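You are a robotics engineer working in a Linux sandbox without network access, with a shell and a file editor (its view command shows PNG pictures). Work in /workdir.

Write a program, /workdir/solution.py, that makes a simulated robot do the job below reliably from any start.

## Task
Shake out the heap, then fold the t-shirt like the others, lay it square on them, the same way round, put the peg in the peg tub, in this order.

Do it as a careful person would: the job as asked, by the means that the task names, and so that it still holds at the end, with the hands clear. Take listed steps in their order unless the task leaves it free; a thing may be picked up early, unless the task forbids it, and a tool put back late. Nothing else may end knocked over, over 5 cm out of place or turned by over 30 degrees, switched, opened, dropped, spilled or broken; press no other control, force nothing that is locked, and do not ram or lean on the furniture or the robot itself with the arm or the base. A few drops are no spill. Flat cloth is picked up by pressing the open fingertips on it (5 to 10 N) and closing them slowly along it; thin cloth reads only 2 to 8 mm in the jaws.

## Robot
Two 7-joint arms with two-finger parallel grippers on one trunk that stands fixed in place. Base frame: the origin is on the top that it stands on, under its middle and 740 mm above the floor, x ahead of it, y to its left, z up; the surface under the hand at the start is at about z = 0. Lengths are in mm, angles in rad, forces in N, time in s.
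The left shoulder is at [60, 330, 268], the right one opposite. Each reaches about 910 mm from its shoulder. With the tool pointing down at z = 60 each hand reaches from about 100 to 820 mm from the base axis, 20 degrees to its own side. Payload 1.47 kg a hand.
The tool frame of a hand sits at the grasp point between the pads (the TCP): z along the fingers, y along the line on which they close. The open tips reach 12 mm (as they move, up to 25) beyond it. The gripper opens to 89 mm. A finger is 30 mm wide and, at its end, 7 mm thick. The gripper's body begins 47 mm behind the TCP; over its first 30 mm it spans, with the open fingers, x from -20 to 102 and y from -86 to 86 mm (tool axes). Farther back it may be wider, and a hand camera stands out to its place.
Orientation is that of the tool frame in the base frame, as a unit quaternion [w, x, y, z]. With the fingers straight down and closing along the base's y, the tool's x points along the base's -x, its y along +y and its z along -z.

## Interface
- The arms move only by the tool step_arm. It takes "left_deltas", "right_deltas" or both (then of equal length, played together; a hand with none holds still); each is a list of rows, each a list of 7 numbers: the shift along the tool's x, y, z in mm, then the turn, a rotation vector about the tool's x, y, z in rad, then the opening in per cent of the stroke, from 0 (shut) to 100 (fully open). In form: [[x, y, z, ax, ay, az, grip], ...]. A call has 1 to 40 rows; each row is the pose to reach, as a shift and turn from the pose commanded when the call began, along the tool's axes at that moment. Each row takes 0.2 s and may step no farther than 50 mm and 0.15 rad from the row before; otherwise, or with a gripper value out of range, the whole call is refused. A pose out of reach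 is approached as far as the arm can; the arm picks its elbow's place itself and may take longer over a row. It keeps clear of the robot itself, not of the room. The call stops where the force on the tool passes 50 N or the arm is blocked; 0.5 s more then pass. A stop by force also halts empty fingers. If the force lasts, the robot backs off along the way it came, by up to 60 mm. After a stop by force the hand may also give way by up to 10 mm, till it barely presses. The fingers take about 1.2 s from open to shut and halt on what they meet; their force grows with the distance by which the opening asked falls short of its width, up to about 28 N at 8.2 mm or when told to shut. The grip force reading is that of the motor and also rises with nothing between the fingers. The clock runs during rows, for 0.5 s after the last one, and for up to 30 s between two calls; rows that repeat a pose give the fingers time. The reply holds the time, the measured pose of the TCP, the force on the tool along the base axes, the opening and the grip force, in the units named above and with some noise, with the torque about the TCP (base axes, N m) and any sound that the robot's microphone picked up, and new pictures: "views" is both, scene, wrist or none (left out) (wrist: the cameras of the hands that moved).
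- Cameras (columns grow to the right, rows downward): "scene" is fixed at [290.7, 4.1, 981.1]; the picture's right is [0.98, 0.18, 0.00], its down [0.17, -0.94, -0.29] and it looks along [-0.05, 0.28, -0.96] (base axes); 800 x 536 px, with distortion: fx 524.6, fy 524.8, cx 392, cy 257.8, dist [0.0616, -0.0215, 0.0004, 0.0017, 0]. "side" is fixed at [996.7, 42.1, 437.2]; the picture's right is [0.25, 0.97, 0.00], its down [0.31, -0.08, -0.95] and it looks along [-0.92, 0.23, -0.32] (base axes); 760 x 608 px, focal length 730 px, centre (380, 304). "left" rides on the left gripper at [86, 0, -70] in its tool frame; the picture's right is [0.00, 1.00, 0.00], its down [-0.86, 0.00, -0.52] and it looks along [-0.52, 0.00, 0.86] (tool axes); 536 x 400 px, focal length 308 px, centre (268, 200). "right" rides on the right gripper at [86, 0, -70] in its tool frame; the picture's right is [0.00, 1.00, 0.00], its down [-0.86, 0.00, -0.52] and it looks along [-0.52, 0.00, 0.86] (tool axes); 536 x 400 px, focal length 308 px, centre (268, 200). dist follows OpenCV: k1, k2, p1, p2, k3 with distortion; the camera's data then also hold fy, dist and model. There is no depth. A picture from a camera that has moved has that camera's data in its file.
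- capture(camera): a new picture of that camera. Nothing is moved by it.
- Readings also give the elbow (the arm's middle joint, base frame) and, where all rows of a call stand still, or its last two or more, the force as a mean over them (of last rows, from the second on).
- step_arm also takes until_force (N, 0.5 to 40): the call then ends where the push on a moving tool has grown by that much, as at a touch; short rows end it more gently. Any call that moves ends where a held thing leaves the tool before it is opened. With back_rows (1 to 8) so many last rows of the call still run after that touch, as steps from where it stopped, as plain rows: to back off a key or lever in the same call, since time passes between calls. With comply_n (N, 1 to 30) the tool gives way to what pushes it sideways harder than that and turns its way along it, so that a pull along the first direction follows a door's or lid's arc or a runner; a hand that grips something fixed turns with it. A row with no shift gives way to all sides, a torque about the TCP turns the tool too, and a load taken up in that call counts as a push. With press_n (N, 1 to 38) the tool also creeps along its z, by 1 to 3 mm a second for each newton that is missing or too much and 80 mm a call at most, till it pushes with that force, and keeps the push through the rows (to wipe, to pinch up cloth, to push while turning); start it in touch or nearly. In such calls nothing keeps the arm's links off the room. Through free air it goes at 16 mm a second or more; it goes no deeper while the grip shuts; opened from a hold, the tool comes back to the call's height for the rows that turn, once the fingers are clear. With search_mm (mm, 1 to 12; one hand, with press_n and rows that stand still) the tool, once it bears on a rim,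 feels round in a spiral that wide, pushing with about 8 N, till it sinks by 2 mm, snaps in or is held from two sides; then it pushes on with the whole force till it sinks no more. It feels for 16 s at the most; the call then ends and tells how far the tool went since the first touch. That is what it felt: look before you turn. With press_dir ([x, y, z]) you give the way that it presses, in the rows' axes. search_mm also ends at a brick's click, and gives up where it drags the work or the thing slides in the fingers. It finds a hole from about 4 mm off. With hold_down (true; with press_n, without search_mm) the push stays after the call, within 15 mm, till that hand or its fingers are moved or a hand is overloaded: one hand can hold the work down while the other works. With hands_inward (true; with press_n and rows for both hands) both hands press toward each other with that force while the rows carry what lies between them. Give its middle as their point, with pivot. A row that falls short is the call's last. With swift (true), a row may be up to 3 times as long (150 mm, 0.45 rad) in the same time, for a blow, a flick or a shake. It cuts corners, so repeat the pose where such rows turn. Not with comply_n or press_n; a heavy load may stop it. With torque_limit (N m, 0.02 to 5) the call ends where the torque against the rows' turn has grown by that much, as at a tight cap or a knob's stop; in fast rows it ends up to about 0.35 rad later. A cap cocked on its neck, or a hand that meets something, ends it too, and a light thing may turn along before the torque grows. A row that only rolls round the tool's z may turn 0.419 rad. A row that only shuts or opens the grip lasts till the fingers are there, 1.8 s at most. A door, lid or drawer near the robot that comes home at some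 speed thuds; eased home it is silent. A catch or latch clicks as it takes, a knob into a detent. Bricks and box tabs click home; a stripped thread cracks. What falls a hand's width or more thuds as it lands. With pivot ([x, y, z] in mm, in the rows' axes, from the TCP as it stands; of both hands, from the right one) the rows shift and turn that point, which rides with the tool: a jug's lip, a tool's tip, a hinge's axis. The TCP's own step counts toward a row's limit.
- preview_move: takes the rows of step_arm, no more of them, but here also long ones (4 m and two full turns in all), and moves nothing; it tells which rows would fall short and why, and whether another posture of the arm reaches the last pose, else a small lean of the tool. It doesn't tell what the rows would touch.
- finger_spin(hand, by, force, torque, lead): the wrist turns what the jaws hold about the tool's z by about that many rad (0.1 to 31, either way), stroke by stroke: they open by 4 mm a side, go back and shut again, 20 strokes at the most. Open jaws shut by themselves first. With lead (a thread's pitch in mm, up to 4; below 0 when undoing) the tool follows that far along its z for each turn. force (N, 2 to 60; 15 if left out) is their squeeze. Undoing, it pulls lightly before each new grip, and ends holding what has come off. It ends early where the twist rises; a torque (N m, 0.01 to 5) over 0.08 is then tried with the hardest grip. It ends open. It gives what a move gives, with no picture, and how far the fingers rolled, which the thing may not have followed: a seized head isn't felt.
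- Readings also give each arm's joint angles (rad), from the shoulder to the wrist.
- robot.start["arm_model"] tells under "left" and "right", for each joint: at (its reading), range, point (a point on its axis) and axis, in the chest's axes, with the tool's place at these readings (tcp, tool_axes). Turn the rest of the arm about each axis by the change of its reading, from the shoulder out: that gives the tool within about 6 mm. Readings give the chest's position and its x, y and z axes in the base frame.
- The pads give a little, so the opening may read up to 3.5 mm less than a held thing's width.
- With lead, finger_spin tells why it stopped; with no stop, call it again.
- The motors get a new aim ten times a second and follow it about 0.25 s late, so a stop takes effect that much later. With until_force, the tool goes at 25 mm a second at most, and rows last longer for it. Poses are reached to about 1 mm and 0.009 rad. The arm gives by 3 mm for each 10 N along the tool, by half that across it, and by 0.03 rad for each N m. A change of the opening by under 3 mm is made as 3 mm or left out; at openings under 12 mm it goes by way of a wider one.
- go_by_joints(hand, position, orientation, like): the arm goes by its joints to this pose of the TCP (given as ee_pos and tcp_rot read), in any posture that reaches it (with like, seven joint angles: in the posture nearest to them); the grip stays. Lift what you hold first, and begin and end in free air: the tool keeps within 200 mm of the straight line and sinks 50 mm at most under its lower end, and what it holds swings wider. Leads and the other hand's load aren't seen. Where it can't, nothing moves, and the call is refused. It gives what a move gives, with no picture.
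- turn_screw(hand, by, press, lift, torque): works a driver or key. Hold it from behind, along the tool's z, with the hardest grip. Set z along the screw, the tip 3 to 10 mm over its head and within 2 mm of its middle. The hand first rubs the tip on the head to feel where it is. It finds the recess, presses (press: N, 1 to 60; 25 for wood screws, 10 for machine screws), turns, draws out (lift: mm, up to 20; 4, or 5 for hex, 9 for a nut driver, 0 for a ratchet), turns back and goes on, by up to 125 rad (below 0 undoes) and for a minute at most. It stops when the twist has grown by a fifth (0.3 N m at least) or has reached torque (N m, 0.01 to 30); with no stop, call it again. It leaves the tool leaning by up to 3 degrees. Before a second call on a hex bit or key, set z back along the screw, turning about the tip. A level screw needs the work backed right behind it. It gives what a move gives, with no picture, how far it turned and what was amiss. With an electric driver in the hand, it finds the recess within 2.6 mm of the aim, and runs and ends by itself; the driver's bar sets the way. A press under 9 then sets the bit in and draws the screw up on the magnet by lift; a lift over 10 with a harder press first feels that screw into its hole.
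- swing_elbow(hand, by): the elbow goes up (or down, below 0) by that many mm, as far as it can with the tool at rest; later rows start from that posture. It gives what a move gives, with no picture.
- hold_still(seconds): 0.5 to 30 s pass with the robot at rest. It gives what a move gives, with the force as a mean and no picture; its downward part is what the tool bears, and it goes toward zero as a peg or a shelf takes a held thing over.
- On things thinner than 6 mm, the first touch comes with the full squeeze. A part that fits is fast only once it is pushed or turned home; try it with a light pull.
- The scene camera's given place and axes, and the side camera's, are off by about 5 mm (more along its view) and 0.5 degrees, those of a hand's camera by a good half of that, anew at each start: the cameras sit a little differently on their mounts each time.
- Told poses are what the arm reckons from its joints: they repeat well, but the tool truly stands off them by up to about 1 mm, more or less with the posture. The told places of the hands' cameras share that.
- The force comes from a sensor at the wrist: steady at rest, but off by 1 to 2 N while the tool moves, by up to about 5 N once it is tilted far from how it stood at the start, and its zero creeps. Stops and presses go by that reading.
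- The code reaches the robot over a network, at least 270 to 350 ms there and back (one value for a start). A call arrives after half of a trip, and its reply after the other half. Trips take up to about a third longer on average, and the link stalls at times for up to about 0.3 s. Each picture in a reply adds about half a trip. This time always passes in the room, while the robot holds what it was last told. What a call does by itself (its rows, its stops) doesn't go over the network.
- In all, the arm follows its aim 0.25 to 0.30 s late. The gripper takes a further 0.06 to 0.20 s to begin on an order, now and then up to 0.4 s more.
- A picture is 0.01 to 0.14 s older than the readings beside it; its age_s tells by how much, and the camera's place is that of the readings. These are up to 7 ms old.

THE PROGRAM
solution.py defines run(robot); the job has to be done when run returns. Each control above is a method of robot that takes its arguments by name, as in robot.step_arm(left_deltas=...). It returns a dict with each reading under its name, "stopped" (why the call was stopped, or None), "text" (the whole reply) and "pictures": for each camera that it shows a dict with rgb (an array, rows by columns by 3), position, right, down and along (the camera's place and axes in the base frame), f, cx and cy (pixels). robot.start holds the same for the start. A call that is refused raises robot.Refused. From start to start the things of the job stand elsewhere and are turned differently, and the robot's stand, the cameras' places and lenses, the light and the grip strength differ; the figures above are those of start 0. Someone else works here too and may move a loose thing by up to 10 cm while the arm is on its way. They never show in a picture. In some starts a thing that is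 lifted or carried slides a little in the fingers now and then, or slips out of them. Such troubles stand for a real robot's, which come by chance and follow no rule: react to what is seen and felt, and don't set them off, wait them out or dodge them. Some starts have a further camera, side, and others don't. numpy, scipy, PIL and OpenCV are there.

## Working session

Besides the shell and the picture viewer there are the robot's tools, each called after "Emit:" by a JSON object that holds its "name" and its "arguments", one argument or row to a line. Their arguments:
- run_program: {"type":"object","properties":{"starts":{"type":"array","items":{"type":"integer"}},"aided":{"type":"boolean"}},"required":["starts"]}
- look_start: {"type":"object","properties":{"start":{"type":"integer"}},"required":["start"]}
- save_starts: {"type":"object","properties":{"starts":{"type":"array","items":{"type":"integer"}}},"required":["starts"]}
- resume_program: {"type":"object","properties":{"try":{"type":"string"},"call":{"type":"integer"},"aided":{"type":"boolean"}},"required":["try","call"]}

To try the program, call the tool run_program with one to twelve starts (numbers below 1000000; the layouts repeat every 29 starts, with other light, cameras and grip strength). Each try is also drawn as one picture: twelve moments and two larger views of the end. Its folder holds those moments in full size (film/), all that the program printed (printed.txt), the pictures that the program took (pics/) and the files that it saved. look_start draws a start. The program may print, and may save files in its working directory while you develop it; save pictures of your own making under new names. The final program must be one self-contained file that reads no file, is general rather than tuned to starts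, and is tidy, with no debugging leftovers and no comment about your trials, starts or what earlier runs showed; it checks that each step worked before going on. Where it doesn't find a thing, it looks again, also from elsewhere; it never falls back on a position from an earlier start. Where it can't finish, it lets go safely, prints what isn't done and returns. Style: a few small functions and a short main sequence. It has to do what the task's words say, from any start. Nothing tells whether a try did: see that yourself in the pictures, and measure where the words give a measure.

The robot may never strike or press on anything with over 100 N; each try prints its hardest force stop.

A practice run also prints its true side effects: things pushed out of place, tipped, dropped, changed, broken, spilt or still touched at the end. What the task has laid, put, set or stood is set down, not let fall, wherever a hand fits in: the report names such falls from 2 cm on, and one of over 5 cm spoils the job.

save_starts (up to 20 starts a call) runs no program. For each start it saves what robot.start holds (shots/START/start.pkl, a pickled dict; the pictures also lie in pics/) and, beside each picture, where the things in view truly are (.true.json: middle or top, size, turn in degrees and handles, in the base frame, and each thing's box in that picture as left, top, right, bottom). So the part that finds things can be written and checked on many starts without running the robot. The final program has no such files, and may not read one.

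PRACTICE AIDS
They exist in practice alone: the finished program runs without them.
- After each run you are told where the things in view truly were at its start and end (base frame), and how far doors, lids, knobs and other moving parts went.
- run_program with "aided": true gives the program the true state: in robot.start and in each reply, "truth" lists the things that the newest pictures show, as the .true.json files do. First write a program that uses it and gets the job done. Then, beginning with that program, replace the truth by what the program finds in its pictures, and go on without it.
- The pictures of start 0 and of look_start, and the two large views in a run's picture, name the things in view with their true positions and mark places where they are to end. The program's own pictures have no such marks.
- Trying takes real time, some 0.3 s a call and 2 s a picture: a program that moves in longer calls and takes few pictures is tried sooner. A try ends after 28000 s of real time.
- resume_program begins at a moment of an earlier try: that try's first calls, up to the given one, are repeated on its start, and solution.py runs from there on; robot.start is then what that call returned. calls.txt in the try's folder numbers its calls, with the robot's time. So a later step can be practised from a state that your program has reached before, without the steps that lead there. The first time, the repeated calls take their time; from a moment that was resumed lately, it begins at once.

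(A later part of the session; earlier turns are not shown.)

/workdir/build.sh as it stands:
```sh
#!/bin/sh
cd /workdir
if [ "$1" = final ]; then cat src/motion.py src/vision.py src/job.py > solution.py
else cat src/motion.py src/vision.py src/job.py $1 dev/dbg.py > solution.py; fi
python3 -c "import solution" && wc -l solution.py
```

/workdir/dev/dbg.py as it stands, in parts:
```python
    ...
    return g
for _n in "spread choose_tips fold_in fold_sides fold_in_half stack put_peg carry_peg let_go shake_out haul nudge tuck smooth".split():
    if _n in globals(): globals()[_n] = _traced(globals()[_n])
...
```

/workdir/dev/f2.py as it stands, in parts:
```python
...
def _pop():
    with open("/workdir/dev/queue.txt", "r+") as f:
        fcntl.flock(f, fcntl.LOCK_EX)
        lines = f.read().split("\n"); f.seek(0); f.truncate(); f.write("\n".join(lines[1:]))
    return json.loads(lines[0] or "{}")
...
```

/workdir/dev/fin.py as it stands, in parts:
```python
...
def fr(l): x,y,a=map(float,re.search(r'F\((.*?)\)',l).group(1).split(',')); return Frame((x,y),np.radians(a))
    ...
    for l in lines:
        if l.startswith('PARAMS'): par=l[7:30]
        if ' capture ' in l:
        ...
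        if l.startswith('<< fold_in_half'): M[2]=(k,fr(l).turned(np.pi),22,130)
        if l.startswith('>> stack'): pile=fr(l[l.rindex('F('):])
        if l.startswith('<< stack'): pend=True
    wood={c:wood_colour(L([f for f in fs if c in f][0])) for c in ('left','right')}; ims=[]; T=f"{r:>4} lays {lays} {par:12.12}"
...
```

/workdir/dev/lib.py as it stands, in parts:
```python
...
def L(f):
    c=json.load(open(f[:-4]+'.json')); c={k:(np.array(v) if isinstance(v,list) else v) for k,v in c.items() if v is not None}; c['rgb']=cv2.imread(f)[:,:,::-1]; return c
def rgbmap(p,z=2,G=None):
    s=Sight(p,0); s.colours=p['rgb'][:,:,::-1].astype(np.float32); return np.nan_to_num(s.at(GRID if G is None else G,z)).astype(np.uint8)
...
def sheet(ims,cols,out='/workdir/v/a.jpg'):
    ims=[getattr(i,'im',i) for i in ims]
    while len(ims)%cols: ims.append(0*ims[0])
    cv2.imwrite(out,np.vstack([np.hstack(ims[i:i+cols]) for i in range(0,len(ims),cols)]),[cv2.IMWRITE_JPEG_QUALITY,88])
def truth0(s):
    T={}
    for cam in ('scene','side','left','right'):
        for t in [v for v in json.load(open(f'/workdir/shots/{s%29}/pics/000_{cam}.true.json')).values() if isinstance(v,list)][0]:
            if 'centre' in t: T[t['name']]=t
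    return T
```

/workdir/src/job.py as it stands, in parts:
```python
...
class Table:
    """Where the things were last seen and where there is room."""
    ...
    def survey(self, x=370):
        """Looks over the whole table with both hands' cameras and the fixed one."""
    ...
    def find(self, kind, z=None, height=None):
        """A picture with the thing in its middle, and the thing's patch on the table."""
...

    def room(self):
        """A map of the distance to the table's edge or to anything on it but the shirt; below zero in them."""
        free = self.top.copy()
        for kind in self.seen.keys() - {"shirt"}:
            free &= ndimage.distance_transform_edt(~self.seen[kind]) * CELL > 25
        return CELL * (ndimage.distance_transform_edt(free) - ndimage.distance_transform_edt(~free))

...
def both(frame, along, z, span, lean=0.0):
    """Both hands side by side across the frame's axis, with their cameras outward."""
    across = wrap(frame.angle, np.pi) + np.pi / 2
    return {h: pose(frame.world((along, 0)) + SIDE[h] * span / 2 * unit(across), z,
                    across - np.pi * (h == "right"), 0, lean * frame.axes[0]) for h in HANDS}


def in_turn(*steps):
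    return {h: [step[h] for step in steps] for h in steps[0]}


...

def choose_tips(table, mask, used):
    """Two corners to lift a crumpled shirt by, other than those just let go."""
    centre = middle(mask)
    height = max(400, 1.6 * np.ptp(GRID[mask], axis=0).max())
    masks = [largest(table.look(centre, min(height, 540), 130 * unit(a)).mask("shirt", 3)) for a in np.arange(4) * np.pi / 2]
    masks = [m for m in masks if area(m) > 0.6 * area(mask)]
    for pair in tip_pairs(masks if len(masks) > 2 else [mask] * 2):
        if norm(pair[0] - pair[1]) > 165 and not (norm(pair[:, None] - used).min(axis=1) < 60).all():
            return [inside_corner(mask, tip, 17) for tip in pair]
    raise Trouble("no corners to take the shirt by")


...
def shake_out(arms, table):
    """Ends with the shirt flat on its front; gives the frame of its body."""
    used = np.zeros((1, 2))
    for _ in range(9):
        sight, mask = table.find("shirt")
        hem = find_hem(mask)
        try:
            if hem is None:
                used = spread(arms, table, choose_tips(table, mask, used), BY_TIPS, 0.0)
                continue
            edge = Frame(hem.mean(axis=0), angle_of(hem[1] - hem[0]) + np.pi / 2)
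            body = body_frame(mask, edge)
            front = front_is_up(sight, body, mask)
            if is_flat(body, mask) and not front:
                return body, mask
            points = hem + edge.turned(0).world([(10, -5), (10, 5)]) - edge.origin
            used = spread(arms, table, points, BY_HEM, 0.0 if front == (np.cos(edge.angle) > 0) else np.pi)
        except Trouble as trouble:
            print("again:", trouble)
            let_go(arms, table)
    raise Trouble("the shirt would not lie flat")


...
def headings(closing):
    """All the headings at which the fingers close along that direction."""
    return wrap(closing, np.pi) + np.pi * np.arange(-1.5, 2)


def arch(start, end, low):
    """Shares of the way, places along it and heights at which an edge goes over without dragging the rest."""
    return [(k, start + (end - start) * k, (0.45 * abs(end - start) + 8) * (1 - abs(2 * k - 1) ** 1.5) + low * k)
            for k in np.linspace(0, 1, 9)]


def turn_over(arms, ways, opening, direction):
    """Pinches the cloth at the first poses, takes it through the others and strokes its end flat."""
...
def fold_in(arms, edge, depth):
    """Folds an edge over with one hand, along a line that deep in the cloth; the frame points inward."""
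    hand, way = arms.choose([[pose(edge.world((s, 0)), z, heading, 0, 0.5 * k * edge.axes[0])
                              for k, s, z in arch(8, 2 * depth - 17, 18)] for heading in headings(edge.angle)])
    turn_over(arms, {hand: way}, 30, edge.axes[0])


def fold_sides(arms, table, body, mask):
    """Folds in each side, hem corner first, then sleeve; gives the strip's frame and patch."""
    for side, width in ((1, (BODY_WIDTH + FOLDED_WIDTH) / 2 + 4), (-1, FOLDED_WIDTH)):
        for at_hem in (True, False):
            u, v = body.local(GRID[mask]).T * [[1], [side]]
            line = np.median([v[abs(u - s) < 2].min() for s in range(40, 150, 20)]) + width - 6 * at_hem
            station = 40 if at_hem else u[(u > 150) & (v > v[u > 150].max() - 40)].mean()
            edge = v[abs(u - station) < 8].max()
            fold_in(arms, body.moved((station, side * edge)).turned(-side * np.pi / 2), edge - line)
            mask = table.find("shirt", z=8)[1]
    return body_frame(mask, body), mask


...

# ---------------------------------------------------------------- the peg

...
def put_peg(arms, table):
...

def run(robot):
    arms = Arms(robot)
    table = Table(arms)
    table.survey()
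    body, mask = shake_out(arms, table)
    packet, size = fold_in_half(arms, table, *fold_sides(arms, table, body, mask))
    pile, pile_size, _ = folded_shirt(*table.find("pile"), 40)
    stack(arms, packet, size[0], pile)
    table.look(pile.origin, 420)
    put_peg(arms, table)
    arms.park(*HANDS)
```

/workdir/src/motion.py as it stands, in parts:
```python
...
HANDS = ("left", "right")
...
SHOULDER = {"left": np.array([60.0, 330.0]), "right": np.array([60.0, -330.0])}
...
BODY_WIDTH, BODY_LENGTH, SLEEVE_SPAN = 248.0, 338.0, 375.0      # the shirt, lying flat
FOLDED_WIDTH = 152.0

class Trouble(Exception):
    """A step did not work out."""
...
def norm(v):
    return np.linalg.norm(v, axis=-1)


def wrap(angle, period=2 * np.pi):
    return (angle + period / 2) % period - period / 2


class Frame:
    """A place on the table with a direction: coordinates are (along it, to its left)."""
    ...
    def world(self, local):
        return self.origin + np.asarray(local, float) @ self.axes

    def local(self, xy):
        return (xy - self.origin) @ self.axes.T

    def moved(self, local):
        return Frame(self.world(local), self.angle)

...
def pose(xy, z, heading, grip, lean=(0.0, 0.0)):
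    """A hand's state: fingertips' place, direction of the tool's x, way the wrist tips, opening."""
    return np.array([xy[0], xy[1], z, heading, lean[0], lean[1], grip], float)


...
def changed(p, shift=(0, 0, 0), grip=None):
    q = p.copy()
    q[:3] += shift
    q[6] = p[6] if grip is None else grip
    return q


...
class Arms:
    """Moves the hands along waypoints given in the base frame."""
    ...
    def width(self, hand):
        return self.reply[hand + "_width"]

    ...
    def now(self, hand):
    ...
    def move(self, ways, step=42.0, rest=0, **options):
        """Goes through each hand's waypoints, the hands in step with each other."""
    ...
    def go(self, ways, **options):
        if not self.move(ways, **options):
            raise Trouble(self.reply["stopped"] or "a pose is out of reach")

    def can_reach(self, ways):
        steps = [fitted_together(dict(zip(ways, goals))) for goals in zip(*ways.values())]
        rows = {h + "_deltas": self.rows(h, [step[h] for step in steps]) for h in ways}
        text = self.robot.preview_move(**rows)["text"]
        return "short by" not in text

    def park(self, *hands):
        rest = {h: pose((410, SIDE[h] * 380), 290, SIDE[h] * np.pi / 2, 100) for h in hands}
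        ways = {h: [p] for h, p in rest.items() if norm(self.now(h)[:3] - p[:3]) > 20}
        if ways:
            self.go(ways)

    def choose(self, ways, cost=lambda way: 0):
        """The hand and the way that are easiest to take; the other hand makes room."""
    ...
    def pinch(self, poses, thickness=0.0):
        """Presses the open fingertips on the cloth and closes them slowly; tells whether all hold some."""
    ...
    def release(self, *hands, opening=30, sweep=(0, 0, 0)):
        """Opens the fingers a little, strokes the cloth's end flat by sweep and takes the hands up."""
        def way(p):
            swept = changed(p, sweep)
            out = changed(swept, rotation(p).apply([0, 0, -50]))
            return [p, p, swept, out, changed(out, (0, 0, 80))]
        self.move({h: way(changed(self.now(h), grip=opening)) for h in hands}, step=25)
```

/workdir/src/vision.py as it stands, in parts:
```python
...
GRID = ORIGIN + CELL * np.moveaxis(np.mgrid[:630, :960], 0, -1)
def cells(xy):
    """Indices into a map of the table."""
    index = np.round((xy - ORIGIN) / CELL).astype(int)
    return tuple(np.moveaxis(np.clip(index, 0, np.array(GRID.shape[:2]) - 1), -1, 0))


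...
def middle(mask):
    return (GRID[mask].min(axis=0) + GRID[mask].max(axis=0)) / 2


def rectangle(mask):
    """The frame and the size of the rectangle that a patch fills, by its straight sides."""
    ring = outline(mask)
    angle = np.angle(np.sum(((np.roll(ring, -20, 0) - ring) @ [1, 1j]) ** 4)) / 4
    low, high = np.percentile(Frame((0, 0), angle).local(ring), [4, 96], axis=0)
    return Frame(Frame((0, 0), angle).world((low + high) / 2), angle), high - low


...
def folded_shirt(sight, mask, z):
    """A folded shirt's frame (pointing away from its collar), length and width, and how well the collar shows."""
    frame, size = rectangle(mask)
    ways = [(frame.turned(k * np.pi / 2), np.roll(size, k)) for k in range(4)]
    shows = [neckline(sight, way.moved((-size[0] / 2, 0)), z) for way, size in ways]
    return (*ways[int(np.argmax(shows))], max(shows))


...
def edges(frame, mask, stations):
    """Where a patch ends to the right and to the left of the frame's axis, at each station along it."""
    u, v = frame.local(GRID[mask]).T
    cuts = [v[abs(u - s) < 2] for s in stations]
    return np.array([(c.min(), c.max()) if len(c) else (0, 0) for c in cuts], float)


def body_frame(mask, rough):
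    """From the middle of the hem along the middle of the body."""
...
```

View /workdir/v/a.jpg

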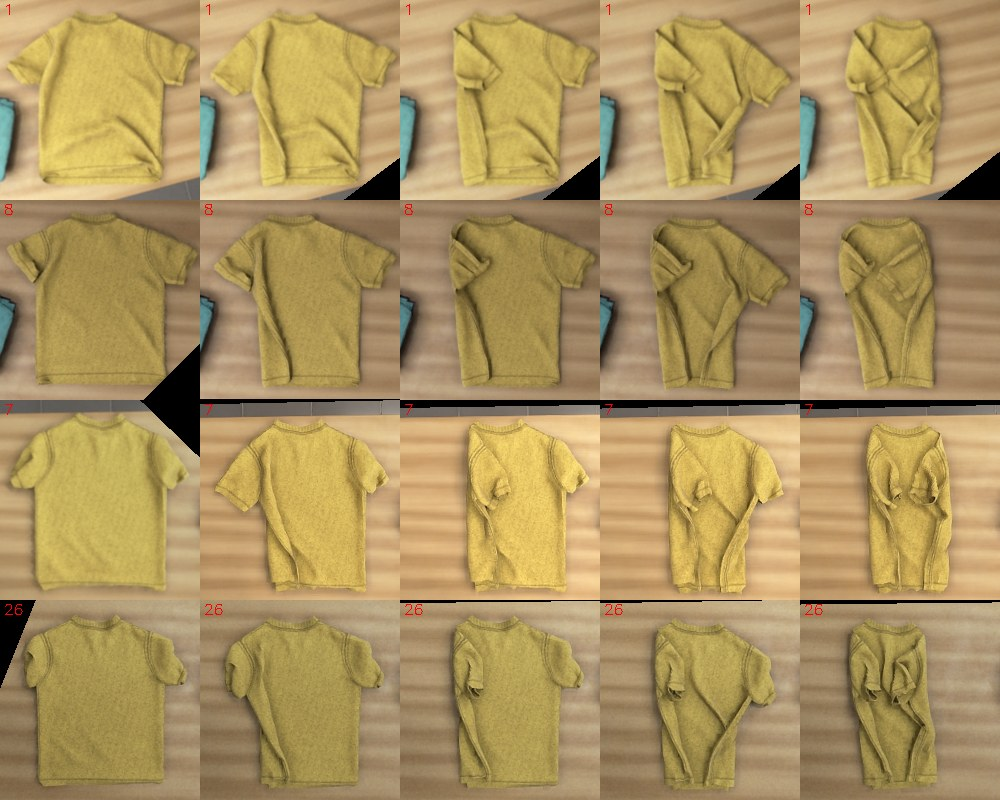

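```bash
cd /workdir; python3 - <<'E'
exec(open('/workdir/dev/lib.py').read())
ims=[]
for s in (11,16):
    fs=[f for f in sorted(glob.glob(f'runs/013_start{s}/pics/*.png'))]
    acc=np.zeros(GRID.shape[:2]+(3,)); n=np.zeros(GRID.shape[:2]+(1,)); maps=[]
    for f in fs:
        if 'side' in f: continue
        p=L(f); m=rgbmap(p,5).astype(float); m[m.sum(-1)==0]=np.nan; maps.append(m)
    im=np.nan_to_num(np.nanmedian(maps,axis=0)).astype(np.uint8)[::-1,::-1].copy()
    for xy in ((0,0),(60,330),(60,-330)):
        i,j=cells(np.array(xy,float)); cv2.circle(im,(int(959-j),int(629-i)),40,(0,0,255),1)
    for x in range(0,800,100):
        for y in range(-600,700,100): i,j=cells(np.array((x,y),float)); cv2.circle(im,(int(959-j),int(629-i)),1,(255,0,0),-1)
    ims.append(cv2.resize(im,None,fx=.8,fy=.8)); ims.append(cv2.resize(cv2.imread(f'shots/{s}/pics/000_scene.png'),(768,504)))
    print(s,{k:(v['centre'],v.get('yaw')) for k,v in truth0(s).items()})
sheet(ims,2)
E
```

```text
11 {'yellow t-shirt': ([108.0, 152.0, 32.0], None), 'peg': ([25.0, -212.0, 8.0], 134.0), 'peg tub': ([180.0, -141.0, 25.0], -61.0), 'washing basket': ([449.0, -409.0, 38.0], -174.0)}
16 {'yellow t-shirt': ([158.0, 152.0, 32.0], None), 'peg': ([53.0, -221.0, 8.0], -154.0), 'peg tub': ([222.0, -170.0, 25.0], -50.0), 'washing basket': ([491.0, -327.0, 38.0], -177.0)}<stdin>:9: RuntimeWarning: All-NaN slice encountered
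```

View /workdir/v/a.jpg

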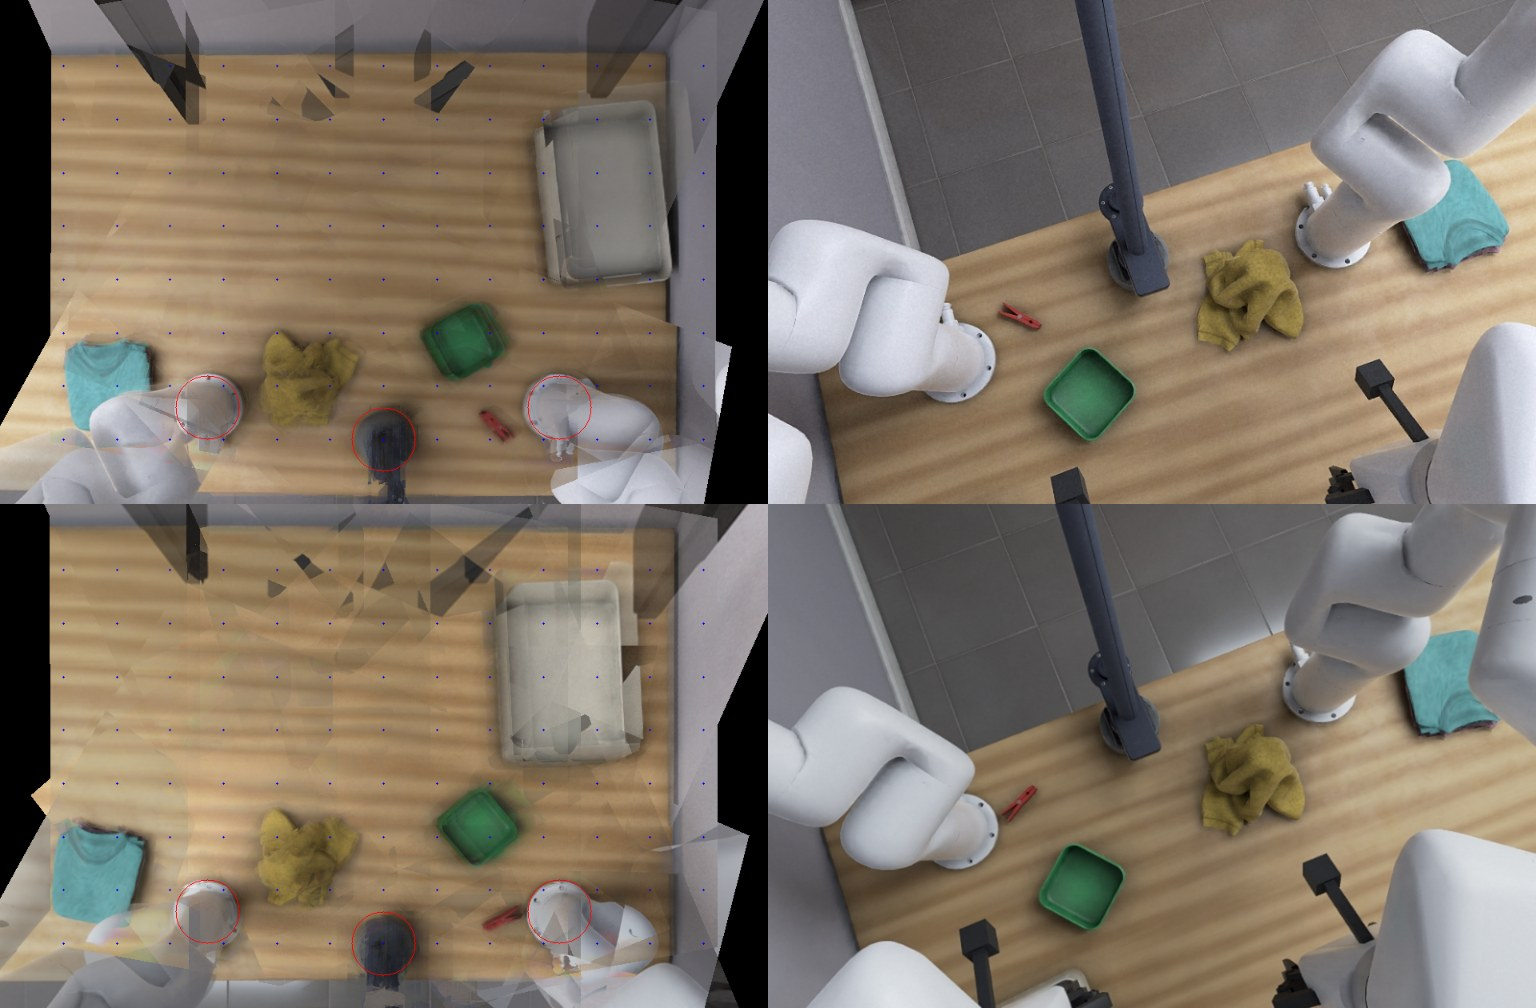

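```bash
cd /workdir
python3 - <<'E'
s=open('src/job.py').read()
a=s.index('def fold_sides('); b=s.index('# ---------------------------------------------------------------- the peg')
s=s[:a]+'''HEM_AT, HEM_DEPTH, HALF, AIM, HEM_FIRST = 35, 50, 73, 0.0, True


def fold_sides(arms, table, body, mask):
    """Folds in each side, hem corner first, then sleeve; gives the strip's frame and patch."""
    for side in (1, -1):
        for at_hem in (HEM_FIRST, not HEM_FIRST):
            u, v = body.local(GRID[mask]).T * [[1], [side]]
            station = HEM_AT if at_hem else u[(u > 150) & (v > v[u > 150].max() - 40)].mean()
            edge = v[abs(u - station) < 8].max()
            depth = HEM_DEPTH if at_hem and HEM_FIRST else edge - np.median(v[u > u.max() - 10]) - HALF
            if depth > 22:
                fold_in(arms, body.moved((station, side * edge)).turned(-side * (np.pi / 2 - AIM * (not at_hem))), depth)
                mask = table.find("shirt", z=8)[1]
    return body_frame(mask, body), mask


def fold_in_half(arms, table, body, mask):
    """Takes the hem up to the collar with both hands."""
    length, span = body.local(GRID[mask])[:, 0].max(), np.ptp(edges(body, mask, [15])) - 44
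    lean = 0.5 * max(np.cos(body.angle), 0)
    arms.park(*HANDS)
    turn_over(arms, in_turn(*[both(body, s, z, span, k * lean) for k, s, z in arch(10, length - 42, 28)]), 38, body.axes[0])
    return find_packet(table, body.moved((0.75 * length, 0)).turned(np.pi))


def find_packet(table, rough, z=22):
    """The folded shirt's frame, pointing to its fold as the rough one does, and its length and width."""
    table.expect("shirt", rough.origin)
    frame, size = rectangle(table.find("shirt", z=z, height=380 + z)[1])
    turns = int(np.round(wrap(rough.angle - frame.angle) / (np.pi / 2)))
    return frame.turned(turns * np.pi / 2), np.roll(size, turns)


# ---------------------------------------------------------------- onto the pile

# A hanging packet is laid down through these places: along it from its middle, and above the surface
LAYING = ((-125, 195), (-110, 160), (-85, 130), (-50, 97), (-15, 67), (20, 39), (52, 15), (64, 7))


def flip_onto(arms, packet, size, target, height):
    """Lifts the packet by its fold with both hands and lays it down turned over, collar up."""
    span = size[1] - 50
    lift = [both(packet, size[0] / 2 - back, z, span) for back, z in ((10, 0), (30, 85), (110, 225))]
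    lay = [both(target, s, height + z, span, 0.7 if height else 0.4) for s, z in LAYING]
    arms.park(*HANDS)
    arms.can_reach(in_turn(*lift, *lay))
    if not arms.pinch({h: changed(p, grip=50) for h, p in lift[0].items()}, thickness=4):
        raise Trouble("the folded shirt was not caught")
    arms.go(in_turn(*lift[1:], lay[0]), step=30, rest=3)
    arms.go(in_turn(*lay[1:]), step=20)
    arms.release(*HANDS)


def drag_up(arms, packet, size, pile):
    """Draws the packet by its fold from the table before the pile up onto it, with one hand."""
    start = pile.local(packet.origin)[0] + size[0] / 2
    steps = ((start - 5, 50, 0.1), (start + 15, 100, 0.3), (-25, 100, 0.5), (25, 70, 0.6), (68, 48, 0.6))
    hand, way = arms.choose([[pose(packet.world((size[0] / 2 - 10, 0)), 0, heading, 0)]
                             + [pose(pile.world((s, 0)), z, heading + wrap(pile.angle - packet.angle), 0, lean * pile.axes[0])
                                for s, z, lean in steps] for heading in headings(packet.angle)])
    if not arms.pinch({hand: changed(way[0], grip=50)}, thickness=4):
        raise Trouble("the folded shirt was not caught")
    arms.go({hand: way[1:]}, step=15)
    arms.release(hand)


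def stack(arms, table, packet, size):
    """Lays the packet on the pile, collar up and the same way round."""
    if np.cos(packet.angle) > 0:
        turned = Frame(packet.world((120, 0)), np.pi)
        slide(arms, packet, turned, 20)
        packet, size = find_packet(table, turned)
    pile, pile_size, _ = folded_shirt(*table.find("pile"), PILE_HEIGHT)
    if max(norm(pile.origin - shoulder) for shoulder in SHOULDER.values()) < 800:
        flip_onto(arms, packet, size, pile, PILE_HEIGHT)
    else:
        flip_onto(arms, packet, size, Frame(packet.origin, 0.0), 0)
        before = pile.moved((-(size[0] + pile_size[0]) / 2 - 50, 0))
        slide(arms, find_packet(table, Frame(packet.origin, 0.0))[0], before, 20)
        drag_up(arms, *find_packet(table, before), pile)
    return pile


'''+s[b:]
s=s.replace('''def choose_tips(table, mask, used):''','''def slide(arms, start, end, top):
    """Presses the open fingers lightly on the cloth and takes it along the table from one frame to another."""
    turn = wrap(end.angle - start.angle)
    turns = (turn, turn - 2 * np.pi * np.sign(turn))
    hand, (first, last) = arms.choose([[pose(start.origin, 0, h, 100), pose(end.origin, 0, h + t, 100)]
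                                       for h in headings(start.angle + np.pi / 2) for t in turns])
    arms.go({hand: [changed(first, (0, 0, 150)), changed(first, (0, 0, top))]})
    arms.move({hand: [changed(first, (0, 0, -12))]}, step=8, until_force=2)
    arms.move({hand: [changed(last, (0, 0, arms.now(hand)[2]))]}, step=15, press_n=4)
    arms.go({hand: [changed(arms.now(hand), (0, 0, 150))]})


def choose_tips(table, mask, used):''')
s=s.replace('''        try:
            if hem is None:
''','''        try:
            if middle(mask)[0] < 220:
                slide(arms, Frame(middle(mask), 0), Frame(middle(mask) * (0, 0.5) + (350, 0), 0), 60)
                table.expect("shirt", middle(mask) * (0, 0.5) + (350, 0))
                continue
            if hem is None:
''')
s=s.replace('''    def room(self):''','''    def expect(self, kind, xy):
        self.seen[kind] = norm(GRID - xy) < 80

    def room(self):''')
s=s[:s.index('def run(robot)')]+'''def run(robot):
    arms = Arms(robot)
    table = Table(arms)
    table.survey()
    body, mask = shake_out(arms, table)
    packet, size = fold_in_half(arms, table, *fold_sides(arms, table, body, mask))
    pile = stack(arms, table, packet, size)
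    find_packet(table, pile, PILE_HEIGHT + 18)
    put_peg(arms, table)
    arms.park(*HANDS)
'''
open('src/job.py','w').write(s)
s=open('src/motion.py').read()
s=s.replace("FOLDED_WIDTH = 152.0","PILE_HEIGHT = 40.0")
open('src/motion.py','w').write(s)
s=open('dev/dbg.py').read()
s=s.replace('stack put_peg','stack slide flip_onto drag_up put_peg')
open('dev/dbg.py','w').write(s)
s=open('dev/fin.py').read()
s=s.replace("        if l.startswith('>> stack'): pile=fr(l[l.rindex('F('):])\n        if l.startswith('<< stack'): pend=True","        if l.startswith('<< stack'): pend=True; pile=fr(l)")
s=s.replace("par=l[7:30]","par=re.sub(r\"[{}' ]\",'',l[7:])")
open('dev/fin.py','w').write(s)
import json
V=[{}, {"AIM":0.12}, {"HEM_FIRST":False,"HALF":74}]*4
open('/workdir/dev/queue.txt','w').write("\n".join(map(json.dumps,V)))
E
./build.sh dev/f2.py
```

```text
864 solution.py
```

Emit:
{"name": "run_program", "arguments": {
  "starts": [0,2,4,5,7,8,11,12,15,16,19,23],
  "aided": true
}}

```text
start 0: the program ran to its end; ended at 382 s after 132 calls; force stops 0; side effects: none; picture: runs/022_start0/film.png
truly, at the start (base frame, mm): yellow t-shirt middle [342.0, 98.0, 32.0], its own corners (two of the hem, then the upper outer ends) [[287.0, 62.0, 2.0], [326.0, 77.0, 2.0], [421.0, 48.0, 4.0], [306.0, 190.0, 1.0]], the middle of its top edge [422.0, 143.0, 9.0], 25% lying open; peg middle [388.0, 448.0, 8.0], turned -173.0 degrees; peg tub top [217.0, 509.0, 4.0], turned 90.0 degrees; folded teal t-shirt middle [354.0, -163.0, 30.0], turned 96.0 degrees; folded pink t-shirt middle [344.0, -171.0, 10.0], turned 94.0 degrees; peg tub middle [217.0, 509.0, 25.0], turned 90.0 degrees
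truly, at the end (base frame, mm): yellow t-shirt middle [363.0, -163.0, 53.0], its own corners (two of the hem, then the upper outer ends) [[291.0, -225.0, 47.0], [306.0, -131.0, 60.0], [383.0, -198.0, 60.0], [356.0, -99.0, 51.0]], the middle of its top edge [263.0, -176.0, 38.0], 28% lying open; peg middle [217.0, 510.0, 12.0], turned 180.0 degrees; peg tub top [217.0, 509.0, 4.0], turned 90.0 degrees; folded teal t-shirt middle [354.0, -163.0, 30.0], turned 96.0 degrees; folded pink t-shirt middle [344.0, -170.0, 10.0], turned 93.0 degrees; peg tub middle [217.0, 509.0, 25.0], turned 90.0 degrees

start 2: the program ran to its end; ended at 376 s after 133 calls; force stops 0; side effects: none; picture: runs/022_start2/film.png
truly, at the start (base frame, mm): yellow t-shirt middle [342.0, 98.0, 32.0], its own corners (two of the hem, then the upper outer ends) [[287.0, 62.0, 2.0], [326.0, 77.0, 2.0], [421.0, 48.0, 4.0], [306.0, 190.0, 1.0]], the middle of its top edge [422.0, 143.0, 9.0], 25% lying open; peg middle [401.0, 465.0, 8.0], turned 155.0 degrees; peg tub top [269.0, 509.0, 4.0], turned 86.0 degrees; peg tub middle [269.0, 509.0, 25.0], turned 86.0 degrees; folded teal t-shirt middle [407.0, -210.0, 30.0], turned 61.0 degrees; folded pink t-shirt middle [399.0, -209.0, 10.0], turned 58.0 degrees
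truly, at the end (base frame, mm): yellow t-shirt middle [418.0, -216.0, 53.0], its own corners (two of the hem, then the upper outer ends) [[306.0, -228.0, 50.0], [403.0, -102.0, 49.0], [414.0, -239.0, 49.0], [433.0, -170.0, 51.0]], the middle of its top edge [319.0, -200.0, 43.0], 30% lying open; peg middle [270.0, 510.0, 12.0], turned 177.0 degrees; peg tub top [269.0, 509.0, 4.0], turned 86.0 degrees; folded teal t-shirt middle [407.0, -210.0, 30.0], turned 61.0 degrees; folded pink t-shirt middle [399.0, -209.0, 10.0], turned 58.0 degrees; peg tub middle [269.0, 509.0, 25.0], turned 86.0 degrees

start 4: the program ran to its end; ended at 394 s after 133 calls; force stops 0; side effects: none; picture: runs/022_start4/film.png
truly, at the start (base frame, mm): yellow t-shirt middle [292.0, 148.0, 32.0], its own corners (two of the hem, then the upper outer ends) [[237.0, 112.0, 2.0], [276.0, 127.0, 2.0], [371.0, 98.0, 4.0], [256.0, 240.0, 1.0]], the middle of its top edge [372.0, 193.0, 9.0], 25% lying open; peg middle [384.0, 469.0, 8.0], turned 72.0 degrees; peg tub top [189.0, 532.0, 4.0], turned 90.0 degrees; folded teal t-shirt middle [283.0, -124.0, 30.0], turned 59.0 degrees; folded pink t-shirt middle [275.0, -123.0, 10.0], turned 57.0 degrees; peg tub middle [189.0, 532.0, 25.0], turned 90.0 degrees
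truly, at the end (base frame, mm): yellow t-shirt middle [292.0, -127.0, 54.0], its own corners (two of the hem, then the upper outer ends) [[197.0, -98.0, 50.0], [235.0, -45.0, 53.0], [239.0, -159.0, 68.0], [313.0, -69.0, 54.0]], the middle of its top edge [215.0, -96.0, 56.0], 25% lying open; peg middle [186.0, 529.0, 12.0], turned 90.0 degrees; peg tub top [189.0, 532.0, 4.0], turned 90.0 degrees; peg tub middle [189.0, 532.0, 25.0], turned 90.0 degrees; folded teal t-shirt middle [283.0, -124.0, 30.0], turned 60.0 degrees; folded pink t-shirt middle [275.0, -124.0, 10.0], turned 57.0 degrees

start 5: the program ran to its end; ended at 250 s after 82 calls; force stops 0; side effects: baby tee is still touched; picture: runs/022_start5/film.png
truly, at the start (base frame, mm): yellow t-shirt middle [278.0, 72.0, 32.0], its own corners (two of the hem, then the upper outer ends) [[333.0, 108.0, 2.0], [294.0, 93.0, 2.0], [199.0, 121.0, 4.0], [314.0, -20.0, 1.0]], the middle of its top edge [198.0, 27.0, 9.0], 25% lying open; peg middle [372.0, 420.0, 8.0], turned 90.0 degrees; peg tub top [218.0, 358.0, 4.0], turned 102.0 degrees; peg tub middle [218.0, 358.0, 25.0], turned 102.0 degrees
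truly, at the end (base frame, mm): yellow t-shirt middle [167.0, -333.0, 180.0], its own corners (two of the hem, then the upper outer ends) [[224.0, -434.0, 143.0], [169.0, -259.0, 111.0], [132.0, -244.0, 203.0], [170.0, -314.0, 169.0]], the middle of its top edge [169.0, -376.0, 90.0], 13% lying open; peg middle [372.0, 420.0, 8.0], turned 90.0 degrees; folded teal t-shirt middle [266.0, -261.0, 30.0], turned 126.0 degrees; folded pink t-shirt middle [264.0, -268.0, 10.0], turned 124.0 degrees
CRASH 3)
    ~~~~~~~^^^^^^^^^^^^^^^^^^^^^^^^^^^^^^^^^^^^^^^^^^^^^
  File "solution.py", line 795, in _go2
    _go(self, ways, **k)
    ~~~^^^^^^^^^^^^^^^^^
  File "solution.py", line 184, in go
    raise Trouble(self.reply["stopped"] or "a pose is out of reach")
<run_path>.Trouble: a pose is out of reach

start 7: the program ran to its end; ended at 436 s after 147 calls; force stops 0; side effects: none; picture: runs/022_start7/film.png
truly, at the start (base frame, mm): yellow t-shirt middle [278.0, 72.0, 32.0], its own corners (two of the hem, then the upper outer ends) [[333.0, 108.0, 2.0], [294.0, 93.0, 2.0], [199.0, 121.0, 4.0], [314.0, -20.0, 1.0]], the middle of its top edge [198.0, 27.0, 9.0], 25% lying open; peg middle [362.0, 393.0, 8.0], turned 122.0 degrees; peg tub top [225.0, 392.0, 4.0], turned 109.0 degrees; peg tub middle [225.0, 392.0, 25.0], turned 109.0 degrees; folded teal t-shirt middle [313.0, -280.0, 30.0], turned 56.0 degrees; folded pink t-shirt middle [305.0, -280.0, 10.0], turned 54.0 degrees
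truly, at the end (base frame, mm): yellow t-shirt middle [315.0, -289.0, 54.0], its own corners (two of the hem, then the upper outer ends) [[236.0, -285.0, 48.0], [304.0, -222.0, 46.0], [335.0, -199.0, 49.0], [309.0, -290.0, 49.0]], the middle of its top edge [221.0, -259.0, 40.0], 28% lying open; peg middle [223.0, 393.0, 12.0], turned 110.0 degrees; peg tub top [226.0, 394.0, 4.0], turned 109.0 degrees; folded teal t-shirt middle [313.0, -280.0, 30.0], turned 57.0 degrees; folded pink t-shirt middle [305.0, -281.0, 10.0], turned 54.0 degrees; peg tub middle [226.0, 394.0, 25.0], turned 109.0 degrees
again: the peg is no longer where it was

start 8: the program ran to its end; ended at 370 s after 133 calls; force stops 0; side effects: none; picture: runs/022_start8/film.png
truly, at the start (base frame, mm): yellow t-shirt middle [392.0, 48.0, 32.0], its own corners (two of the hem, then the upper outer ends) [[337.0, 12.0, 2.0], [376.0, 27.0, 2.0], [471.0, -2.0, 4.0], [356.0, 140.0, 1.0]], the middle of its top edge [472.0, 93.0, 9.0], 25% lying open; peg middle [464.0, 412.0, 8.0], turned 177.0 degrees; peg tub top [303.0, 341.0, 4.0], turned 76.0 degrees; peg tub middle [303.0, 341.0, 25.0], turned 76.0 degrees; folded teal t-shirt middle [416.0, -242.0, 30.0], turned 76.0 degrees
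truly, at the end (base frame, mm): yellow t-shirt middle [423.0, -250.0, 53.0], its own corners (two of the hem, then the upper outer ends) [[342.0, -284.0, 43.0], [372.0, -192.0, 46.0], [388.0, -266.0, 64.0], [412.0, -197.0, 56.0]], the middle of its top edge [331.0, -227.0, 42.0], 29% lying open; peg middle [306.0, 343.0, 12.0], turned 167.0 degrees; peg tub top [303.0, 341.0, 4.0], turned 76.0 degrees; folded teal t-shirt middle [416.0, -242.0, 30.0], turned 76.0 degrees; peg tub middle [303.0, 341.0, 25.0], turned 76.0 degrees; folded pink t-shirt middle [408.0, -235.0, 10.0], turned 74.0 degrees

start 11: the program ran to its end; ended at 269 s after 91 calls; force stops 0; side effects: none; picture: runs/022_start11/film.png
truly, at the start (base frame, mm): yellow t-shirt middle [108.0, 152.0, 32.0], its own corners (two of the hem, then the upper outer ends) [[163.0, 188.0, 2.0], [123.0, 173.0, 2.0], [29.0, 202.0, 4.0], [144.0, 60.0, 1.0]], the middle of its top edge [28.0, 107.0, 9.0], 25% lying open; peg middle [25.0, -212.0, 8.0], turned 134.0 degrees; peg tub top [180.0, -141.0, 4.0], turned -61.0 degrees; peg tub middle [180.0, -141.0, 25.0], turned -61.0 degrees; washing basket middle [449.0, -409.0, 38.0], turned -174.0 degrees
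truly, at the end (base frame, mm): yellow t-shirt middle [398.0, 39.0, 8.0], its own corners (two of the hem, then the upper outer ends) [[228.0, 58.0, 16.0], [233.0, 106.0, 13.0], [497.0, -2.0, 11.0], [457.0, -88.0, 26.0]], the middle of its top edge [558.0, 33.0, 2.0], 58% lying open; peg middle [25.0, -212.0, 8.0], turned 134.0 degrees; peg tub top [180.0, -141.0, 4.0], turned -61.0 degrees; peg tub middle [180.0, -141.0, 25.0], turned -61.0 degrees; folded teal t-shirt middle [94.0, 513.0, 30.0], turned -86.0 degrees
CRASH  _go(self, ways, **k)
    ~~~^^^^^^^^^^^^^^^^^
  File "solution.py", line 184, in go
    raise Trouble(self.reply["stopped"] or "a pose is out of reach")
<run_path>.Trouble: stopped in row 6 (right hand): the arm was blocked (forearm on something outside); the commanded pose is now the measured one

start 12: the program ran to its end; ended at 183 s after 67 calls; force stops 0; side effects: none; picture: runs/022_start12/film.png
truly, at the start (base frame, mm): yellow t-shirt middle [428.0, 22.0, 32.0], its own corners (two of the hem, then the upper outer ends) [[483.0, 58.0, 2.0], [444.0, 43.0, 2.0], [349.0, 71.0, 4.0], [464.0, -70.0, 1.0]], the middle of its top edge [348.0, -23.0, 9.0], 25% lying open; peg middle [557.0, 339.0, 8.0], turned -150.0 degrees; peg tub top [431.0, 300.0, 4.0], turned 75.0 degrees; peg tub middle [431.0, 300.0, 25.0], turned 75.0 degrees; washing basket middle [197.0, 538.0, 38.0], turned -11.0 degrees
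truly, at the end (base frame, mm): yellow t-shirt middle [359.0, 60.0, 9.0], its own corners (two of the hem, then the upper outer ends) [[263.0, -81.0, 4.0], [178.0, 115.0, 10.0], [388.0, 137.0, 27.0], [413.0, 82.0, 30.0]], the middle of its top edge [515.0, 59.0, 2.0], 57% lying open; peg middle [557.0, 339.0, 8.0], turned -150.0 degrees; peg tub top [431.0, 300.0, 4.0], turned 75.0 degrees; peg tub middle [431.0, 300.0, 25.0], turned 75.0 degrees; folded teal t-shirt middle [489.0, -303.0, 30.0], turned 113.0 degrees; folded pink t-shirt middle [483.0, -315.0, 10.0], turned 110.0 degrees; washing basket middle [197.0, 538.0, 38.0], turned -11.0 degrees
CRASH _go(self, ways, **k)
    ~~~^^^^^^^^^^^^^^^^^
  File "solution.py", line 184, in go
    raise Trouble(self.reply["stopped"] or "a pose is out of reach")
<run_path>.Trouble: stopped in row 9 (left hand): the arm was blocked (upper arm on something outside); the commanded pose is now the measured one

start 15: the program ran to its end; ended at 396 s after 139 calls; force stops 0; side effects: none; picture: runs/022_start15/film.png
truly, at the start (base frame, mm): yellow t-shirt middle [378.0, 172.0, 32.0], its own corners (two of the hem, then the upper outer ends) [[433.0, 208.0, 2.0], [394.0, 193.0, 2.0], [299.0, 221.0, 4.0], [414.0, 80.0, 1.0]], the middle of its top edge [298.0, 127.0, 9.0], 25% lying open; peg middle [521.0, 507.0, 8.0], turned 63.0 degrees; peg tub top [395.0, 536.0, 4.0], turned 175.0 degrees; peg tub middle [395.0, 536.0, 25.0], turned 175.0 degrees; folded teal t-shirt middle [388.0, -134.0, 30.0], turned 66.0 degrees; folded pink t-shirt middle [380.0, -131.0, 10.0], turned 63.0 degrees; washing basket middle [132.0, 583.0, 38.0], turned 21.0 degrees
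truly, at the end (base frame, mm): yellow t-shirt middle [397.0, -140.0, 55.0], its own corners (two of the hem, then the upper outer ends) [[300.0, -144.0, 51.0], [361.0, -80.0, 50.0], [412.0, -103.0, 55.0], [419.0, -124.0, 47.0]], the middle of its top edge [298.0, -137.0, 50.0], 28% lying open; peg middle [396.0, 535.0, 12.0], turned 85.0 degrees; peg tub top [395.0, 536.0, 4.0], turned 175.0 degrees; peg tub middle [395.0, 536.0, 25.0], turned 175.0 degrees; folded teal t-shirt middle [388.0, -134.0, 30.0], turned 66.0 degrees; folded pink t-shirt middle [380.0, -131.0, 10.0], turned 63.0 degrees
again: the peg is no longer where it was

start 16: the program ran to its end; ended at 423 s after 154 calls; force stops 0; side effects: none; picture: runs/022_start16/film.png
truly, at the start (base frame, mm): yellow t-shirt middle [158.0, 152.0, 32.0], its own corners (two of the hem, then the upper outer ends) [[213.0, 188.0, 2.0], [173.0, 173.0, 2.0], [79.0, 202.0, 4.0], [194.0, 60.0, 1.0]], the middle of its top edge [78.0, 107.0, 9.0], 25% lying open; peg middle [53.0, -221.0, 8.0], turned -154.0 degrees; peg tub top [222.0, -170.0, 4.0], turned -50.0 degrees; peg tub middle [222.0, -170.0, 25.0], turned -50.0 degrees; washing basket middle [491.0, -327.0, 38.0], turned -177.0 degrees
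truly, at the end (base frame, mm): yellow t-shirt middle [134.0, 540.0, 52.0], its own corners (two of the hem, then the upper outer ends) [[170.0, 640.0, 11.0], [214.0, 440.0, 29.0], [151.0, 457.0, 45.0], [133.0, 531.0, 49.0]], the middle of its top edge [210.0, 588.0, 56.0], 33% lying open; peg middle [53.0, -221.0, 8.0], turned -154.0 degrees; peg tub top [222.0, -170.0, 4.0], turned -50.0 degrees; peg tub middle [222.0, -170.0, 25.0], turned -50.0 degrees
again: stopped in row 1 (right hand): the arm was blocked (forearm on something outside); the commanded pose is now the measured one
again: stopped in row 1 (right hand): the arm was blocked (forearm on something outside); the commanded pose is now the measured one
again: stopped in row 1 (right hand): the arm was blocked (forearm on something outside); the commanded pose is now the measured one
again: stopped in row 1 (right hand): the arm was blocked (forearm on something outside); the commanded pose is now the measured one
again: stopped in row 2 (right hand): the arm was blocked (forearm on something outside); the commanded pose is now the measured one
again: stopped in row 2 (right hand): the arm was blocked (forearm on something outside); the commanded pose is now the measured one
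CRASH solution.py", line 843, in g
    try: r = f(*a, **k)
             ~^^^^^^^^^
  File "solution.py", line 801, in put_peg
    _put(arms, table)
    ~~~~^^^^^^^^^^^^^
  File "solution.py", line 761, in put_peg
    raise Trouble("the peg is not in its tub")
<run_path>.Trouble: the peg is not in its tub

start 19: the program ran to its end; ended at 382 s after 134 calls; force stops 0; side effects: none; picture: runs/022_start19/film.png
truly, at the start (base frame, mm): yellow t-shirt middle [342.0, -2.0, 32.0], its own corners (two of the hem, then the upper outer ends) [[287.0, -38.0, 2.0], [326.0, -23.0, 2.0], [421.0, -52.0, 4.0], [306.0, 90.0, 1.0]], the middle of its top edge [422.0, 43.0, 9.0], 25% lying open; peg middle [429.0, 351.0, 8.0], turned -38.0 degrees; peg tub top [240.0, 353.0, 4.0], turned 94.0 degrees; peg tub middle [240.0, 353.0, 25.0], turned 94.0 degrees; folded teal t-shirt middle [409.0, -289.0, 30.0], turned 108.0 degrees; folded pink t-shirt middle [402.0, -301.0, 10.0], turned 105.0 degrees
truly, at the end (base frame, mm): yellow t-shirt middle [419.0, -289.0, 51.0], its own corners (two of the hem, then the upper outer ends) [[337.0, -387.0, 27.0], [307.0, -268.0, 51.0], [435.0, -277.0, 54.0], [442.0, -225.0, 58.0]], the middle of its top edge [342.0, -311.0, 51.0], 33% lying open; peg middle [249.0, 353.0, 12.0], turned 4.0 degrees; peg tub top [247.0, 353.0, 4.0], turned 94.0 degrees; folded teal t-shirt middle [409.0, -289.0, 30.0], turned 108.0 degrees; folded pink t-shirt middle [402.0, -301.0, 10.0], turned 105.0 degrees; peg tub middle [247.0, 353.0, 25.0], turned 94.0 degrees

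start 23: the program ran to its end; ended at 366 s after 129 calls; force stops 0; side effects: none; picture: runs/022_start23/film.png
truly, at the start (base frame, mm): yellow t-shirt middle [392.0, 148.0, 32.0], its own corners (two of the hem, then the upper outer ends) [[337.0, 112.0, 2.0], [376.0, 127.0, 2.0], [471.0, 98.0, 4.0], [356.0, 240.0, 1.0]], the middle of its top edge [472.0, 193.0, 9.0], 25% lying open; peg middle [481.0, 534.0, 8.0], turned 50.0 degrees; peg tub top [325.0, 501.0, 4.0], turned 88.0 degrees; peg tub middle [325.0, 501.0, 25.0], turned 88.0 degrees; folded teal t-shirt middle [417.0, -110.0, 30.0], turned 94.0 degrees; folded pink t-shirt middle [407.0, -116.0, 10.0], turned 91.0 degrees
truly, at the end (base frame, mm): yellow t-shirt middle [427.0, -112.0, 54.0], its own corners (two of the hem, then the upper outer ends) [[364.0, -163.0, 42.0], [343.0, -49.0, 50.0], [411.0, -120.0, 52.0], [391.0, -107.0, 50.0]], the middle of its top edge [339.0, -113.0, 42.0], 32% lying open; peg middle [324.0, 500.0, 12.0], turned 90.0 degrees; peg tub top [325.0, 501.0, 4.0], turned 88.0 degrees; peg tub middle [325.0, 501.0, 25.0], turned 88.0 degrees; folded teal t-shirt middle [418.0, -110.0, 30.0], turned 94.0 degrees; folded pink t-shirt middle [408.0, -116.0, 10.0], turned 91.0 degrees
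```

```bash
cd /workdir; python3 dev/fin.py 022; grep -H PREVIEW runs/022_*/log.txt | cut -c1-330
```

```text
   0 lays 2              strip w[148 150 145 136 120] | u-84..86 v-77..77 a23.2 | u-80..94 v-77..76 a23.6 top 74
   2 lays 2              strip w[153 150 152 152 140] | u-86..89 v-85..84 a25.9 | u-83..101 v-94..90 a27.3 top 73
   4 lays 2 AIM:0.12     strip w[126 125 125 128 127] | u-86..86 v-71..69 a21.2 | u-83..87 v-75..72 a22.1 top 73
   5 lays 2 HEM_FIRST:Fa strip w[183 171 156 179 169] | u-81..88 v-114..106 a30.0 top 254
   7 lays 2 AIM:0.12     strip w[140 146 142 162 138] | u-85..91 v-82..84 a23.6 | u-88..95 v-80..90 a25.9 top 75
   8 lays 2 AIM:0.12     strip w[145 147 145 149 151] | u-83..88 v-77..77 a24.6 | u-86..96 v-72..91 a25.7 top 73
  11 lays 3 AIM:0.12     top 35
  12 lays 2 HEM_FIRST:Fa strip w[183 169 153 160 148] top 40
  15 lays 2              strip w[125 143 153 152 144] | u-83..84 v-77..77 a23.2 | u-85..93 v-76..85 a25.3 top 75
  16 lays 2 HEM_FIRST:Fa strip w[197 170 159 165 147] | u-84..88 v-110..104 a30.4 | u-95..92 v-101..106 a29.6 top 82
  19 lays 2              strip w[147 153 154 164 148] | u-86..91 v-87..87 a25.6 | u-79..95 v-87..97 a28.0 top 72
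  23 lays 2 HEM_FIRST:Fa strip w[125 146 167 176 174] | u-83..84 v-85..86 a25.5 | u-84..88 v-99..86 a29.2 top 72
runs/022_start0/log.txt:PREVIEW every row is in reach
runs/022_start15/log.txt:PREVIEW every row is in reach
runs/022_start16/log.txt:PREVIEW every row is in reach
runs/022_start19/log.txt:PREVIEW every row is in reach
runs/022_start2/log.txt:PREVIEW every row is in reach
runs/022_start23/log.txt:PREVIEW every row is in reach
runs/022_start4/log.txt:PREVIEW every row is in reach
runs/022_start5/log.txt:PREVIEW left hand would fall short: row 4 (row 4: the arm would meet the other arm; short by 38.0 mm and 0.052 rad; another posture of the arm reaches the last pose)
runs/022_start7/log.txt:PREVIEW every row is in reach
runs/022_start8/log.txt:PREVIEW every row is in reach
```

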